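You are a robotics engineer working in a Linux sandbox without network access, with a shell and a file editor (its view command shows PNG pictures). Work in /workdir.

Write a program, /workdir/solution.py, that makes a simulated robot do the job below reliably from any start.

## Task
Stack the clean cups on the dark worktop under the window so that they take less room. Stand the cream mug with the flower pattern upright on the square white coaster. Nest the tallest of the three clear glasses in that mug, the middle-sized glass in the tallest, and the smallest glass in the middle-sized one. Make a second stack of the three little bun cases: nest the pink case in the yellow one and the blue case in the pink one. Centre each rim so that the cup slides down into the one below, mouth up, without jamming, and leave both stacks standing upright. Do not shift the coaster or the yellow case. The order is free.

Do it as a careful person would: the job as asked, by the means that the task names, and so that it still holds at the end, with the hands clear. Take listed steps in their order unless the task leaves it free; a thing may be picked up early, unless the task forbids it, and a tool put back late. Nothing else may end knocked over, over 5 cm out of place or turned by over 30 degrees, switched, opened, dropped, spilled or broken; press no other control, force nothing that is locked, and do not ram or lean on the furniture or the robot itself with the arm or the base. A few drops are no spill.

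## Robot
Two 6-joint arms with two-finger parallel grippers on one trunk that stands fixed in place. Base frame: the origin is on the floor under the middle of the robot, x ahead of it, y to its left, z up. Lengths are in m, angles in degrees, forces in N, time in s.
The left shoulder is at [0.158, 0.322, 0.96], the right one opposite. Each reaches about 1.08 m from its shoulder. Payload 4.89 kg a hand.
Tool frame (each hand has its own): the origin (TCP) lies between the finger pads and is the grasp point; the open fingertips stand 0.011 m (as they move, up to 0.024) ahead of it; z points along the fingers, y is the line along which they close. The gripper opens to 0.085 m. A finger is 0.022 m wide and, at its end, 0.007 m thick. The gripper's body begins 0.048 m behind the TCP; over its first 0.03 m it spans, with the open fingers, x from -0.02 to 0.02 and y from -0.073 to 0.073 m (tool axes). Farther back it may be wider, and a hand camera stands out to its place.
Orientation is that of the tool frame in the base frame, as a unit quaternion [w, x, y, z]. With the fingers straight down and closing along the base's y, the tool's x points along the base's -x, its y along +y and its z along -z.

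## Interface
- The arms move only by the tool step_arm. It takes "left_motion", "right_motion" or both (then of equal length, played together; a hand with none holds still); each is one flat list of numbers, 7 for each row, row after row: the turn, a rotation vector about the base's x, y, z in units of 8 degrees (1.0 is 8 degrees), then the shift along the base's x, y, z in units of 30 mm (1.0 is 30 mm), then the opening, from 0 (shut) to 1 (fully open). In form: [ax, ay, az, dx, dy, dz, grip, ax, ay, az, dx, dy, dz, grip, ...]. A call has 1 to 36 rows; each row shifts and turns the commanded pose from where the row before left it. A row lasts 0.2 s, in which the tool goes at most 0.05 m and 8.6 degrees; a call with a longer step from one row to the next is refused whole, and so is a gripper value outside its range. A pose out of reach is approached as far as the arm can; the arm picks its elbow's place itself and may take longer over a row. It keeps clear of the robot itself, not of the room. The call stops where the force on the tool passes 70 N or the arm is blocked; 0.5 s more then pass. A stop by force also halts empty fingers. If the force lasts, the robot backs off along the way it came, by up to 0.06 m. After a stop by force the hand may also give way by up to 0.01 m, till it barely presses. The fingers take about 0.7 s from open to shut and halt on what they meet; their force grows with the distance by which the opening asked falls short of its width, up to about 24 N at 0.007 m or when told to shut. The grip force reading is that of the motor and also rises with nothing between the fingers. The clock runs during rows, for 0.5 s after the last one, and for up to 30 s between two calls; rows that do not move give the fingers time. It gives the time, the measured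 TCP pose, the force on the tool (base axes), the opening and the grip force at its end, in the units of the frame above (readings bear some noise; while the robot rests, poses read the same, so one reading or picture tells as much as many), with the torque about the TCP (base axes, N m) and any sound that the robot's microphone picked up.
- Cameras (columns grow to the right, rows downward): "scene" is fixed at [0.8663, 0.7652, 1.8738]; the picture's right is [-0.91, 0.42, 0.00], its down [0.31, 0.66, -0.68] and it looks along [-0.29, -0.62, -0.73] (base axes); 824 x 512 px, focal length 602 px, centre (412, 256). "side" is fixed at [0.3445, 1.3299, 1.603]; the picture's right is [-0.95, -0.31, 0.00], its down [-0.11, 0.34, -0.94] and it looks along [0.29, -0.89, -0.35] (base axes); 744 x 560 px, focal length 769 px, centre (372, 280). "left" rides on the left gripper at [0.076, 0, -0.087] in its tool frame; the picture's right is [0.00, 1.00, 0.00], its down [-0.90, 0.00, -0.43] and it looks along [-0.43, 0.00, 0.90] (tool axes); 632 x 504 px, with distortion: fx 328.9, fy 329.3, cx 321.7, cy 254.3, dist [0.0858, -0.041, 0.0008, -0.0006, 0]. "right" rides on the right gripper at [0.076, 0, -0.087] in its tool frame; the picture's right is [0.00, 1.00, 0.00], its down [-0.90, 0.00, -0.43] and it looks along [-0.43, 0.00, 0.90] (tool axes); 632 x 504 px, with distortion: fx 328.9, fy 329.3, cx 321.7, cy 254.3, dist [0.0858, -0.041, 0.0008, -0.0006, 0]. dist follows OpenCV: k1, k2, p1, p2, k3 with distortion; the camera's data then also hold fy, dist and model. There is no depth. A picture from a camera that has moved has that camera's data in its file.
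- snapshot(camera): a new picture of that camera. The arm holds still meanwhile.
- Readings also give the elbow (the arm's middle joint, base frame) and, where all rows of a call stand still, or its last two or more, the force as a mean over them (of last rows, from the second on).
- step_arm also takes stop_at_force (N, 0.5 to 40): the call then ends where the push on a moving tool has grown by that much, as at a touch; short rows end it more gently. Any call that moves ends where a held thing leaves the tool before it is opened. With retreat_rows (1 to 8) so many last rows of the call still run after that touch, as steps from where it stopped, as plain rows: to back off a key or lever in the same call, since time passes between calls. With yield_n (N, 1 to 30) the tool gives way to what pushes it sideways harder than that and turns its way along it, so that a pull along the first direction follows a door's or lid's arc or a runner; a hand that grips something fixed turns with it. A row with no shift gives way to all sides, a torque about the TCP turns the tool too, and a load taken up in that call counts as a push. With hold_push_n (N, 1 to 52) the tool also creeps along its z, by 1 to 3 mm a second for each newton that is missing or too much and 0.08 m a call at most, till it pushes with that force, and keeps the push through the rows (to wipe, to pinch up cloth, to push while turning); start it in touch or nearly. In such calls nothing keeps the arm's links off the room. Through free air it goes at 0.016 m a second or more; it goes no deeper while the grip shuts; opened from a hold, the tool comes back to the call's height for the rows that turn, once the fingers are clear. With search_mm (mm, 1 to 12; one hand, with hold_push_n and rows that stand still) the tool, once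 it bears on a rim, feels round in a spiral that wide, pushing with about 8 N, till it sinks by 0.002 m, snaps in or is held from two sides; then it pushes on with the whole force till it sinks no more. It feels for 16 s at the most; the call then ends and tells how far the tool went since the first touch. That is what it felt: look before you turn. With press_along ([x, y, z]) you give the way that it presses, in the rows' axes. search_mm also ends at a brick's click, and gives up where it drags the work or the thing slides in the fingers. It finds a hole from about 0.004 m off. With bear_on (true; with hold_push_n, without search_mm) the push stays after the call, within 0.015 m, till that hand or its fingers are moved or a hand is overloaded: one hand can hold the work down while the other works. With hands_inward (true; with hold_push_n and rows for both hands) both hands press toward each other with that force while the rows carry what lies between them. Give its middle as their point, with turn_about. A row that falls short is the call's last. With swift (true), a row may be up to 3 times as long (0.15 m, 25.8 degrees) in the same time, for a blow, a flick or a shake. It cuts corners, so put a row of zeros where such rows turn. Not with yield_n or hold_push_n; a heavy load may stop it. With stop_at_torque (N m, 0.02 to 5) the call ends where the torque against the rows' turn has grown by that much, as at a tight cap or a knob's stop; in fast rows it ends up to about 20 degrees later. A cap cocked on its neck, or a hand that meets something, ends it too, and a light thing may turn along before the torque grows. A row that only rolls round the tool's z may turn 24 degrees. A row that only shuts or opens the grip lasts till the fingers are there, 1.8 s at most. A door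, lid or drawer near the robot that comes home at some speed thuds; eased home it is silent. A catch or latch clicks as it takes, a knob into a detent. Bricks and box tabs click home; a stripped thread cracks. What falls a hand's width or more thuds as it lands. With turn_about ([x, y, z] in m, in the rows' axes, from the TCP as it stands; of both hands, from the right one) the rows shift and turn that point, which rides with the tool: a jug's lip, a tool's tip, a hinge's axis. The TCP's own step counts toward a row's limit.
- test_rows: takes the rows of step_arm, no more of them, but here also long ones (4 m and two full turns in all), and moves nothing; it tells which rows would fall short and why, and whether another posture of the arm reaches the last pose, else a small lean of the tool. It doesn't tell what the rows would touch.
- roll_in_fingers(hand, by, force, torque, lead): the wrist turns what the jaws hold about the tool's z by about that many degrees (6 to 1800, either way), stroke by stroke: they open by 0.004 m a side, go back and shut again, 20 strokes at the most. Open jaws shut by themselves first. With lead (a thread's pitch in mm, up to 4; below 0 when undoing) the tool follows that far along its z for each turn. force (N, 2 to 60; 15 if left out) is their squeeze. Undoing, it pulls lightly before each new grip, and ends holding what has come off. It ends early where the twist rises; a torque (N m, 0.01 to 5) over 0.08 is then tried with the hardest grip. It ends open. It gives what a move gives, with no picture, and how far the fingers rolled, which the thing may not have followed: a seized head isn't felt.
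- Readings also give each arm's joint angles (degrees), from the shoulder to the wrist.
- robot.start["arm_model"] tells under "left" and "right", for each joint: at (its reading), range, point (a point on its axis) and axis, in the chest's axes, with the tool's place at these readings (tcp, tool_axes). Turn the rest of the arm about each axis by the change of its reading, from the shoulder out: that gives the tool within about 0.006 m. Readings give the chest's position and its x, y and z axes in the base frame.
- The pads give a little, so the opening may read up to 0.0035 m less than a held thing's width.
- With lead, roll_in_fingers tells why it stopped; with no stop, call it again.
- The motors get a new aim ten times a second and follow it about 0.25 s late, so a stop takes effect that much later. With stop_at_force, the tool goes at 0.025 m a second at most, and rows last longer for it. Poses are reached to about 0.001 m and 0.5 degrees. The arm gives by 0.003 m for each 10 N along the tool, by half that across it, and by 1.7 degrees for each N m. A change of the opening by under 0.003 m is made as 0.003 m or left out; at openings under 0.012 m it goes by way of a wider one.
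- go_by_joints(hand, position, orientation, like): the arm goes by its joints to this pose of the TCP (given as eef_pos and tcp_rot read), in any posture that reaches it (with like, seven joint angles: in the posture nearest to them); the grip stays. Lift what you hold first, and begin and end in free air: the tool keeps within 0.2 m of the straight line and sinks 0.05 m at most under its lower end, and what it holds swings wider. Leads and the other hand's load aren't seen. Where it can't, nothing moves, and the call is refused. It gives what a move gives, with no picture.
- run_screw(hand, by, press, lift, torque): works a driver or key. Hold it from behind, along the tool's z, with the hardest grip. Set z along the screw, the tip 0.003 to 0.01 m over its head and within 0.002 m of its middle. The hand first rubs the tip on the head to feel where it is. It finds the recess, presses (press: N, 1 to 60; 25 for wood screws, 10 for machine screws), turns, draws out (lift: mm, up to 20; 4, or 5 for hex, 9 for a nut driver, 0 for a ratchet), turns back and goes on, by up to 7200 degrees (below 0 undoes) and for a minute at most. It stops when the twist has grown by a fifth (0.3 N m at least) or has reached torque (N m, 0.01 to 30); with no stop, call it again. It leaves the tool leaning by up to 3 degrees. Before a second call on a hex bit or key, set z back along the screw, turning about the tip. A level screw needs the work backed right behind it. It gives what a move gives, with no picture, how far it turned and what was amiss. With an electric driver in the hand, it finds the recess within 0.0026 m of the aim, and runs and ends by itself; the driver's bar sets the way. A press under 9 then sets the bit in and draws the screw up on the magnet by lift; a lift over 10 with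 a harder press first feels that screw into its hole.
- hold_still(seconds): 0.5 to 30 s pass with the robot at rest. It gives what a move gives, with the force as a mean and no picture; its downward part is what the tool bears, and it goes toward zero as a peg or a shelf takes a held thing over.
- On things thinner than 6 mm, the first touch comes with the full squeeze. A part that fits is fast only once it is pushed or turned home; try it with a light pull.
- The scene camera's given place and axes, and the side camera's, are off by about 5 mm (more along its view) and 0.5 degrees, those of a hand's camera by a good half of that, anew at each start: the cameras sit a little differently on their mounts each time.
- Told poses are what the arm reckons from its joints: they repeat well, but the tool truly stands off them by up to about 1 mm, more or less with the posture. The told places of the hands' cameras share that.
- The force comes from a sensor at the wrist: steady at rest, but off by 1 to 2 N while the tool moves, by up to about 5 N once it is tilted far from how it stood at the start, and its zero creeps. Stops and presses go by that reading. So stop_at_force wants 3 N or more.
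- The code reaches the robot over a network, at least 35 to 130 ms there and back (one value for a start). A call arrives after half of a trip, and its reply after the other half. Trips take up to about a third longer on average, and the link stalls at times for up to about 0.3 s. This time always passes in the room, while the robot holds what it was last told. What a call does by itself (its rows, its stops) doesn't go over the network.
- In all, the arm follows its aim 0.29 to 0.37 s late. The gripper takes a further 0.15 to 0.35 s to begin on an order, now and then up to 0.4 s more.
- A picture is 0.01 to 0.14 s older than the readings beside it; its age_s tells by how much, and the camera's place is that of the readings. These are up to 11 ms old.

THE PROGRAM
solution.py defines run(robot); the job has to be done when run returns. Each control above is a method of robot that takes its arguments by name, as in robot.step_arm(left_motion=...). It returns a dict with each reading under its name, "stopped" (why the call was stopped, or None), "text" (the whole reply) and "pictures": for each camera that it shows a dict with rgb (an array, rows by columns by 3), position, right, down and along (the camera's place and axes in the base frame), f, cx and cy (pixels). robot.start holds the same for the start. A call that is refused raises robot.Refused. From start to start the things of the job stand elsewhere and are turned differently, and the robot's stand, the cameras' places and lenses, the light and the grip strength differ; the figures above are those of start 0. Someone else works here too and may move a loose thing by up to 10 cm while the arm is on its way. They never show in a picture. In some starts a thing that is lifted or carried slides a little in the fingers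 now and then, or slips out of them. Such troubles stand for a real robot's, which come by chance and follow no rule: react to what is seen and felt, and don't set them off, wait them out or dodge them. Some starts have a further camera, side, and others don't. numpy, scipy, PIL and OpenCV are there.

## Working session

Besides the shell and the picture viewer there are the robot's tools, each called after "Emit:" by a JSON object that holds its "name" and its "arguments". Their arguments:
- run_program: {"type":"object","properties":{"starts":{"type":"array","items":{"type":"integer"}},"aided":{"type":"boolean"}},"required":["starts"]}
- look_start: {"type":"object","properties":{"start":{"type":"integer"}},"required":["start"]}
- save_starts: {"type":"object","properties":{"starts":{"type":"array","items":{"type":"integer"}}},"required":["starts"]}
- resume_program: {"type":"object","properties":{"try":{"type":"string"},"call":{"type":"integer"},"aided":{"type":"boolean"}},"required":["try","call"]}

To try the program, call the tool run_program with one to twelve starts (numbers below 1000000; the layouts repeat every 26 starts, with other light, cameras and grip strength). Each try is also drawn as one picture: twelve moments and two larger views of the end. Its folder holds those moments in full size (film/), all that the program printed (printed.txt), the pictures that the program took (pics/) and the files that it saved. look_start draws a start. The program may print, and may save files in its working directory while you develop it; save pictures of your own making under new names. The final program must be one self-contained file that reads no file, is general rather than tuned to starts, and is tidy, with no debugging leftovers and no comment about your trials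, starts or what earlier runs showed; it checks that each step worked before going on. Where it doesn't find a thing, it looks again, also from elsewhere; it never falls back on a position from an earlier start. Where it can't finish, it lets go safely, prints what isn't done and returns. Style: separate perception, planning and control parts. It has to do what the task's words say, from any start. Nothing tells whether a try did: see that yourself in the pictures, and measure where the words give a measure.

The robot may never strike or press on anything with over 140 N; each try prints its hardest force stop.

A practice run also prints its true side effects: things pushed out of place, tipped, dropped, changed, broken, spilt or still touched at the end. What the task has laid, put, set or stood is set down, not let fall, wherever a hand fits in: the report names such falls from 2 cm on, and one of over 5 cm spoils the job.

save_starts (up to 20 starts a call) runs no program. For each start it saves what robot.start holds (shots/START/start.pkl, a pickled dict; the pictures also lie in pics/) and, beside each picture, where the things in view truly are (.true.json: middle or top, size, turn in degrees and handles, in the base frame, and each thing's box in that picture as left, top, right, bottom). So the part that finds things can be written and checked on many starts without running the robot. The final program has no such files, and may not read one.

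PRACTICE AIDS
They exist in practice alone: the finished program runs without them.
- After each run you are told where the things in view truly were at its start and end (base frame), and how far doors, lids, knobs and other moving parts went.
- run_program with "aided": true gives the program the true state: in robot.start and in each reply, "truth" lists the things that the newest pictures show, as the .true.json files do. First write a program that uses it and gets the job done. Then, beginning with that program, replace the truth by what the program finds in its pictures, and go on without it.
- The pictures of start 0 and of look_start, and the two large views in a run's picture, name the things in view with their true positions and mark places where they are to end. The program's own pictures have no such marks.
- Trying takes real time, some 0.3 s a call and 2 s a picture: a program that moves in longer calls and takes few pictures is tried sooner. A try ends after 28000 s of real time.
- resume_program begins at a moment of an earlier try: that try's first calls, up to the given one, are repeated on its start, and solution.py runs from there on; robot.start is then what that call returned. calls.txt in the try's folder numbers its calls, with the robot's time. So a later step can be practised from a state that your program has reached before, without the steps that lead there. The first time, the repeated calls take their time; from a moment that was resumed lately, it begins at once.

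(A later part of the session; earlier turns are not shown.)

Emit:
{"name": "run_program", "arguments": {"starts": [1,3,5,7,9,11], "aided": true}}

```text
start 1: the program ran to its end; ended at 338 s after 185 calls; force stops 0; side effects: none; picture: runs/026_start1/film.png
truly, at the start (base frame, m): flowered mug middle [0.864, 0.244, 0.959], turned 139.0 degrees; coaster middle [0.951, 0.075, 0.912], turned -85.0 degrees; tumbler middle [0.79, 0.07, 0.96], turned -62.0 degrees; sill mug top [0.878, 0.232, 0.916], turned 139.0 degrees; juice glass middle [0.904, -0.046, 0.95], turned 84.0 degrees; tumbler top [0.79, 0.07, 0.919], turned -62.0 degrees; sherry glass middle [0.806, -0.221, 0.945], turned -162.0 degrees; juice glass top [0.904, -0.046, 0.919], turned 84.0 degrees; bun case middle [0.925, -0.313, 0.926], turned -39.0 degrees; bun case top [0.692, -0.282, 0.914], turned 138.0 degrees; bun case middle [0.755, -0.128, 0.926], turned -73.0 degrees; bun case top [0.925, -0.313, 0.914], turned -39.0 degrees
truly, at the end (base frame, m): flowered mug middle [0.938, 0.09, 0.964], turned 130.0 degrees; coaster middle [0.951, 0.075, 0.912], turned -85.0 degrees; tumbler middle [0.952, 0.075, 0.971], turned -59.0 degrees; juice glass middle [0.953, 0.076, 0.97], turned 95.0 degrees; sherry glass middle [0.953, 0.076, 0.975], turned -136.0 degrees; juice glass top [0.953, 0.076, 0.939], turned 95.0 degrees; bun case middle [0.69, -0.283, 0.938], turned -36.0 degrees; bun case top [0.69, -0.283, 0.914], turned 139.0 degrees; bun case middle [0.69, -0.283, 0.95], turned -90.0 degrees; bun case top [0.69, -0.283, 0.927], turned -36.0 degrees; microwave start button middle [0.724, -0.482, 1.341], slid to -0.0 (shut 0.0, open 0.002); microwave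 stop button middle [0.768, -0.482, 1.341], slid to -0.0 (shut 0.0, open 0.002); bun case middle [0.69, -0.283, 0.926], turned 139.0 degrees; microwave time dial middle [0.746, -0.473, 1.437], turned to 0.0 degrees (shut 0.0, open 330.0); washing machine start button middle [0.609, -0.318, 0.762], slid to -0.0 (shut 0.0, open 0.002)
truly, parts that move: washing machine soap drawer slides from 0 (shut) to 200 (open) mm: 0 at the start, 0 to 0 on the way, 0 at the end; microwave start button slides from 0 (shut) to 2 (open) mm: -0 at the start, -0 to -0 on the way, -0 at the end; microwave stop button slides from 0 (shut) to 2 (open) mm: -0 at the start, -0 to -0 on the way, -0 at the end; microwave time dial turns from 0 (shut) to 330 (open) degrees: 0 at the start, 0 to 0 on the way, 0 at the end; washing machine program dial turns from 0 (shut) to 315 (open) degrees: -0 at the start, -0 to -0 on the way, -0 at the end; washing machine power button slides from 0 (shut) to 2 (open) mm: -0 at the start, -0 to -0 on the way, -0 at the end; washing machine start button slides from 0 (shut) to 2 (open) mm: -0 at the start, -0 to -0 on the way, -0 at the end
Trying again: the middle glass is not where it was.
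105 moves; mm [1.1 1.3 1.3 1.6] deg [0.5 0.5 0.5 0.6] splay 76.9 98.3

start 3: the program ran to its end; ended at 238 s after 154 calls; force stops 0; side effects: none; picture: runs/026_start3/film.png
truly, at the start (base frame, m): flowered mug middle [1.04, 0.123, 0.959], turned -84.0 degrees; coaster middle [0.919, -0.039, 0.912], turned -1.0 degrees; tumbler middle [0.805, 0.225, 0.96], turned -162.0 degrees; sill mug top [1.038, 0.142, 0.916], turned -84.0 degrees; juice glass middle [0.812, -0.019, 0.95], turned 2.0 degrees; tumbler top [0.805, 0.225, 0.919], turned -162.0 degrees; sherry glass middle [0.79, -0.144, 0.945], turned -118.0 degrees; juice glass top [0.812, -0.019, 0.919], turned 2.0 degrees; bun case middle [0.892, -0.34, 0.926], turned -143.0 degrees; bun case top [0.749, -0.332, 0.914], turned -82.0 degrees; bun case middle [0.927, -0.164, 0.926], turned -19.0 degrees; bun case top [0.892, -0.34, 0.914], turned -143.0 degrees; microwave start button middle [0.774, -0.482, 1.341], slid to -0.0 (shut 0.0, open 0.002); bun case middle [0.749, -0.332, 0.926], turned -82.0 degrees; microwave stop button middle [0.818, -0.482, 1.341], slid to -0.0 (shut 0.0, open 0.002); microwave time dial middle [0.796, -0.473, 1.437], turned to 0.0 degrees (shut 0.0, open 330.0)
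truly, at the end (base frame, m): flowered mug middle [0.923, -0.056, 0.964], turned -76.0 degrees; coaster middle [0.92, -0.039, 0.912], turned -1.0 degrees; tumbler middle [0.92, -0.037, 0.971], turned -161.0 degrees; sill mug top [0.919, -0.038, 0.921], turned -76.0 degrees; juice glass middle [0.918, -0.037, 0.97], turned 19.0 degrees; tumbler top [0.92, -0.037, 0.93], turned -161.0 degrees; sherry glass middle [0.918, -0.037, 0.975], turned -110.0 degrees; juice glass top [0.918, -0.037, 0.939], turned 19.0 degrees; bun case middle [0.748, -0.333, 0.939], turned -146.0 degrees; bun case top [0.749, -0.333, 0.914], turned -83.0 degrees; bun case middle [0.748, -0.333, 0.953], turned -29.0 degrees; bun case top [0.748, -0.333, 0.928], turned -146.0 degrees; microwave start button middle [0.774, -0.482, 1.341], slid to -0.0 (shut 0.0, open 0.002); microwave stop button middle [0.818, -0.482, 1.341], slid to -0.0 (shut 0.0, open 0.002); bun case middle [0.749, -0.333, 0.926], turned -83.0 degrees; microwave time dial middle [0.796, -0.473, 1.437], turned to 0.0 degrees (shut 0.0, open 330.0)
truly, parts that move: microwave start button slides from 0 (shut) to 2 (open) mm: -0 at the start, -0 to -0 on the way, -0 at the end; microwave stop button slides from 0 (shut) to 2 (open) mm: -0 at the start, -0 to -0 on the way, -0 at the end; microwave time dial turns from 0 (shut) to 330 (open) degrees: 0 at the start, 0 to 0 on the way, 0 at the end; washing machine soap drawer slides from 0 (shut) to 200 (open) mm: 0 at the start, 0 to 0 on the way, 0 at the end; washing machine program dial turns from 0 (shut) to 315 (open) degrees: -0 at the start, -0 to -0 on the way, -0 at the end; washing machine power button slides from 0 (shut) to 2 (open) mm: -0 at the start, -0 to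 -0 on the way, -0 at the end; washing machine start button slides from 0 (shut) to 2 (open) mm: -0 at the start, -0 to -0 on the way, -0 at the end
87 moves; mm [1.2 1.2 1.3 1.3] deg [0.5 0.6 0.6 0.7] splay 57.3 84.8

start 5: the program ran to its end; ended at 556 s after 307 calls; force stops 0; side effects: none; picture: runs/026_start5/film.png
truly, at the start (base frame, m): flowered mug middle [0.924, 0.22, 0.959], turned 160.0 degrees; coaster middle [0.891, -0.093, 0.912], turned 132.0 degrees; tumbler middle [0.737, 0.132, 0.96], turned 137.0 degrees; sill mug top [0.941, 0.214, 0.916], turned 160.0 degrees; juice glass middle [0.73, 0.014, 0.95], turned 157.0 degrees; tumbler top [0.737, 0.132, 0.919], turned 137.0 degrees; sherry glass middle [0.766, -0.146, 0.945], turned 165.0 degrees; juice glass top [0.73, 0.014, 0.919], turned 157.0 degrees; bun case middle [0.966, -0.307, 0.926], turned 165.0 degrees; bun case top [0.737, -0.364, 0.914], turned 47.0 degrees; bun case middle [0.855, -0.273, 0.926], turned 103.0 degrees; bun case top [0.966, -0.307, 0.914], turned 165.0 degrees; microwave start button middle [0.774, -0.482, 1.341], slid to -0.0 (shut 0.0, open 0.002); microwave stop button middle [0.818, -0.482, 1.341], slid to -0.0 (shut 0.0, open 0.002); microwave time dial middle [0.796, -0.473, 1.437], turned to 0.0 degrees (shut 0.0, open 330.0); bun case middle [0.737, -0.364, 0.926], turned 47.0 degrees
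truly, at the end (base frame, m): flowered mug middle [0.881, -0.076, 0.964], turned 119.0 degrees; coaster middle [0.891, -0.094, 0.912], turned 132.0 degrees; tumbler middle [0.891, -0.093, 0.971], turned 107.0 degrees; sill mug top [0.89, -0.092, 0.921], turned 119.0 degrees; juice glass middle [0.893, -0.094, 0.97], turned 132.0 degrees; tumbler top [0.891, -0.093, 0.93], turned 107.0 degrees; sherry glass middle [0.893, -0.094, 0.975], turned 132.0 degrees; juice glass top [0.893, -0.094, 0.939], turned 132.0 degrees; bun case middle [0.736, -0.365, 0.939], turned 162.0 degrees; bun case top [0.736, -0.366, 0.914], turned 46.0 degrees; bun case middle [0.736, -0.366, 0.953], turned 93.0 degrees; bun case top [0.736, -0.365, 0.928], turned 162.0 degrees; microwave start button middle [0.774, -0.482, 1.341], slid to -0.0 (shut 0.0, open 0.002); bun case middle [0.736, -0.366, 0.926], turned 46.0 degrees; microwave stop button middle [0.818, -0.482, 1.341], slid to -0.0 (shut 0.0, open 0.002); microwave time dial middle [0.796, -0.473, 1.437], turned to 0.0 degrees (shut 0.0, open 330.0)
truly, parts that move: microwave start button slides from 0 (shut) to 2 (open) mm: -0 at the start, -0 to -0 on the way, -0 at the end; microwave stop button slides from 0 (shut) to 2 (open) mm: -0 at the start, -0 to -0 on the way, -0 at the end; microwave time dial turns from 0 (shut) to 330 (open) degrees: 0 at the start, 0 to 0 on the way, 0 at the end; washing machine soap drawer slides from 0 (shut) to 200 (open) mm: 0 at the start, 0 to 0 on the way, 0 at the end; washing machine program dial turns from 0 (shut) to 315 (open) degrees: -0 at the start, -0 to -0 on the way, -0 at the end
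Trying again: stopped in row 8 (left hand): the held thing left the tool.
Trying again: the pink case is not where it was.
Trying again: the mug has slid in the fingers.
Trying again: stopped in row 5 (left hand): the held thing left the tool.
174 moves; mm [1.3 1.3 1.3 1.4] deg [0.6 0.6 0.6 0.6] splay 64.5 98.3

start 7: the program ran to its end; ended at 233 s after 150 calls; force stops 0; side effects: none; picture: runs/026_start7/film.png
truly, at the start (base frame, m): flowered mug middle [0.817, 0.104, 0.959], turned 146.0 degrees; coaster middle [1.036, 0.145, 0.912], turned 10.0 degrees; tumbler middle [0.737, 0.274, 0.96], turned 133.0 degrees; sill mug top [0.832, 0.094, 0.916], turned 146.0 degrees; juice glass middle [0.873, -0.012, 0.95], turned -14.0 degrees; tumbler top [0.737, 0.274, 0.919], turned 133.0 degrees; sherry glass middle [0.791, -0.112, 0.945], turned 17.0 degrees; juice glass top [0.873, -0.012, 0.919], turned -14.0 degrees; bun case middle [0.889, -0.357, 0.926], turned -178.0 degrees; bun case top [0.783, -0.369, 0.914], turned -44.0 degrees; bun case middle [0.807, -0.248, 0.926], turned -170.0 degrees; bun case top [0.889, -0.357, 0.914], turned -178.0 degrees
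truly, at the end (base frame, m): flowered mug middle [1.02, 0.156, 0.964], turned 150.0 degrees; coaster middle [1.036, 0.145, 0.912], turned 10.0 degrees; tumbler middle [1.038, 0.147, 0.971], turned 124.0 degrees; sill mug top [1.036, 0.147, 0.921], turned 150.0 degrees; juice glass middle [1.04, 0.147, 0.97], turned -8.0 degrees; tumbler top [1.038, 0.147, 0.93], turned 124.0 degrees; sherry glass middle [1.04, 0.147, 0.975], turned 43.0 degrees; juice glass top [1.04, 0.147, 0.939], turned -8.0 degrees; bun case middle [0.782, -0.369, 0.938], turned 174.0 degrees; bun case top [0.782, -0.369, 0.914], turned -45.0 degrees; bun case middle [0.782, -0.369, 0.951], turned 174.0 degrees; bun case top [0.782, -0.369, 0.926], turned 174.0 degrees; microwave start button middle [0.774, -0.482, 1.341], slid to -0.0 (shut 0.0, open 0.002); microwave stop button middle [0.818, -0.482, 1.341], slid to -0.0 (shut 0.0, open 0.002); bun case middle [0.782, -0.369, 0.926], turned -45.0 degrees
truly, parts that move: washing machine soap drawer slides from 0 (shut) to 200 (open) mm: 0 at the start, 0 to 0 on the way, 0 at the end; washing machine program dial turns from 0 (shut) to 315 (open) degrees: -0 at the start, -0 to -0 on the way, -0 at the end; microwave start button slides from 0 (shut) to 2 (open) mm: -0 at the start, -0 to -0 on the way, -0 at the end; microwave stop button slides from 0 (shut) to 2 (open) mm: -0 at the start, -0 to -0 on the way, -0 at the end; washing machine start button slides from 0 (shut) to 2 (open) mm: -0 at the start, -0 to -0 on the way, -0 at the end; washing machine power button slides from 0 (shut) to 2 (open) mm: -0 at the start, -0 to -0 on the way, -0 at the end
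85 moves; mm [1.2 1.3 1.4 1.7] deg [0.6 0.6 0.7 0.8] splay 68.2 85.1

start 9: the program ran to its end; ended at 266 s after 170 calls; force stops 0; side effects: none; picture: runs/026_start9/film.png
truly, at the start (base frame, m): flowered mug middle [0.932, 0.312, 0.959], turned 121.0 degrees; coaster middle [0.842, 0.001, 0.912], turned 111.0 degrees; tumbler middle [0.764, 0.137, 0.96], turned 139.0 degrees; sill mug top [0.942, 0.296, 0.916], turned 121.0 degrees; juice glass middle [0.718, 0.012, 0.95], turned 159.0 degrees; tumbler top [0.764, 0.137, 0.919], turned 139.0 degrees; sherry glass middle [0.775, -0.14, 0.945], turned -172.0 degrees; juice glass top [0.718, 0.012, 0.919], turned 159.0 degrees; bun case middle [0.947, -0.333, 0.926], turned -65.0 degrees; bun case top [0.795, -0.376, 0.914], turned 170.0 degrees; bun case middle [0.681, -0.186, 0.926], turned 157.0 degrees; bun case top [0.947, -0.333, 0.914], turned -65.0 degrees; microwave start button middle [0.724, -0.482, 1.341], slid to -0.0 (shut 0.0, open 0.002); microwave stop button middle [0.768, -0.482, 1.341], slid to -0.0 (shut 0.0, open 0.002); microwave time dial middle [0.746, -0.473, 1.437], turned to 0.0 degrees (shut 0.0, open 330.0); bun case middle [0.795, -0.376, 0.926], turned 170.0 degrees
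truly, at the end (base frame, m): flowered mug middle [0.834, 0.018, 0.964], turned 113.0 degrees; coaster middle [0.842, 0.001, 0.912], turned 111.0 degrees; tumbler middle [0.842, 0.0, 0.971], turned 144.0 degrees; sill mug top [0.841, 0.001, 0.921], turned 113.0 degrees; juice glass middle [0.841, -0.002, 0.97], turned 172.0 degrees; tumbler top [0.842, 0.0, 0.93], turned 144.0 degrees; sherry glass middle [0.841, -0.002, 0.975], turned -163.0 degrees; juice glass top [0.841, -0.002, 0.939], turned 172.0 degrees; bun case middle [0.794, -0.378, 0.938], turned -63.0 degrees; bun case top [0.794, -0.378, 0.914], turned 169.0 degrees; bun case middle [0.794, -0.379, 0.952], turned 144.0 degrees; bun case top [0.795, -0.378, 0.926], turned -63.0 degrees; microwave start button middle [0.724, -0.482, 1.341], slid to -0.0 (shut 0.0, open 0.002); microwave stop button middle [0.768, -0.482, 1.341], slid to -0.0 (shut 0.0, open 0.002); microwave time dial middle [0.746, -0.473, 1.437], turned to 0.0 degrees (shut 0.0, open 330.0); bun case middle [0.794, -0.378, 0.926], turned 169.0 degrees
truly, parts that move: microwave start button slides from 0 (shut) to 2 (open) mm: -0 at the start, -0 to -0 on the way, -0 at the end; microwave stop button slides from 0 (shut) to 2 (open) mm: -0 at the start, -0 to -0 on the way, -0 at the end; microwave time dial turns from 0 (shut) to 330 (open) degrees: 0 at the start, 0 to 0 on the way, 0 at the end; washing machine soap drawer slides from 0 (shut) to 200 (open) mm: 0 at the start, 0 to 0 on the way, 0 at the end; washing machine program dial turns from 0 (shut) to 315 (open) degrees: -0 at the start, -0 to -0 on the way, -0 at the end; toaster lever slides from 0 (shut) to 74 (open) mm: -0 at the start, -0 to -0 on the way, -0 at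 the end; toaster cancel button slides from 0 (shut) to 2 (open) mm: -0 at the start, -0 to -0 on the way, -0 at the end
Trying again: the middle glass is not where it was.
96 moves; mm [1.3 1.3 1.3 1.7] deg [0.5 0.6 0.6 0.7] splay 65.8 85.3

start 11: the program ran to its end; ended at 314 s after 191 calls; force stops 0; side effects: none; picture: runs/026_start11/film.png
truly, at the start (base frame, m): flowered mug middle [1.01, 0.317, 0.959], turned 31.0 degrees; coaster middle [0.944, -0.026, 0.912], turned 79.0 degrees; tumbler middle [0.771, 0.05, 0.96], turned 83.0 degrees; sill mug top [0.994, 0.307, 0.916], turned 31.0 degrees; juice glass middle [0.788, -0.057, 0.95], turned -167.0 degrees; tumbler top [0.771, 0.05, 0.919], turned 83.0 degrees; sherry glass middle [0.882, -0.19, 0.945], turned -51.0 degrees; juice glass top [0.788, -0.057, 0.919], turned -167.0 degrees; bun case middle [0.993, -0.381, 0.926], turned -155.0 degrees; bun case top [0.854, -0.373, 0.914], turned -77.0 degrees; bun case middle [0.979, -0.137, 0.926], turned 101.0 degrees; bun case top [0.993, -0.381, 0.914], turned -155.0 degrees
truly, at the end (base frame, m): flowered mug middle [0.962, -0.027, 0.964], turned -8.0 degrees; coaster middle [0.944, -0.026, 0.912], turned 79.0 degrees; tumbler middle [0.943, -0.026, 0.971], turned 63.0 degrees; sill mug top [0.943, -0.024, 0.921], turned -8.0 degrees; juice glass middle [0.944, -0.025, 0.97], turned -173.0 degrees; tumbler top [0.943, -0.026, 0.93], turned 63.0 degrees; sherry glass middle [0.944, -0.025, 0.975], turned -45.0 degrees; juice glass top [0.944, -0.025, 0.939], turned -173.0 degrees; bun case middle [0.853, -0.373, 0.939], turned -153.0 degrees; bun case top [0.853, -0.373, 0.914], turned -76.0 degrees; bun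 case middle [0.853, -0.373, 0.951], turned 84.0 degrees; bun case top [0.853, -0.373, 0.927], turned -153.0 degrees; microwave start button middle [0.824, -0.482, 1.341], slid to -0.0 (shut 0.0, open 0.002); microwave stop button middle [0.868, -0.482, 1.341], slid to -0.0 (shut 0.0, open 0.002); microwave time dial middle [0.846, -0.473, 1.437], turned to 0.0 degrees (shut 0.0, open 330.0); bun case middle [0.853, -0.373, 0.926], turned -76.0 degrees
truly, parts that move: washing machine soap drawer slides from 0 (shut) to 200 (open) mm: 0 at the start, 0 to 0 on the way, 0 at the end; washing machine program dial turns from 0 (shut) to 315 (open) degrees: -0 at the start, -0 to -0 on the way, -0 at the end; microwave start button slides from 0 (shut) to 2 (open) mm: -0 at the start, -0 to -0 on the way, -0 at the end; microwave stop button slides from 0 (shut) to 2 (open) mm: -0 at the start, -0 to -0 on the way, -0 at the end; microwave time dial turns from 0 (shut) to 330 (open) degrees: 0 at the start, 0 to 0 on the way, 0 at the end; washing machine power button slides from 0 (shut) to 2 (open) mm: -0 at the start, -0 to -0 on the way, -0 at the end; washing machine start button slides from 0 (shut) to 2 (open) mm: -0 at the start, -0 to -0 on the way, -0 at the end
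Trying again: the middle glass is not where it was.
108 moves; mm [1.2 1.2 1.3 1.5] deg [0.5 0.5 0.6 0.7] splay 66.1 116.3
```

```bash
cd /workdir; cp dev/final_b.py solution.py
```

```text
(no output)
```

```bash
cd /workdir; cp dev/final_b.py solution.py; cmp solution.py dev/final_b.py && echo "solution = final_b"; tail -6 solution.py; grep -nE "open\(|pickle|truth|import " solution.py; ls runs | sed 's/.*_start//' | sort -n | uniq | tail -3
```

```text
solution = final_b


def run(robot):
    job = Job(robot)
    job.work()
    job.finish()
11:from dataclasses import dataclass
13:import cv2
14:import numpy as np
15:from scipy.spatial.transform import Rotation, Slerp
75
76
77
```

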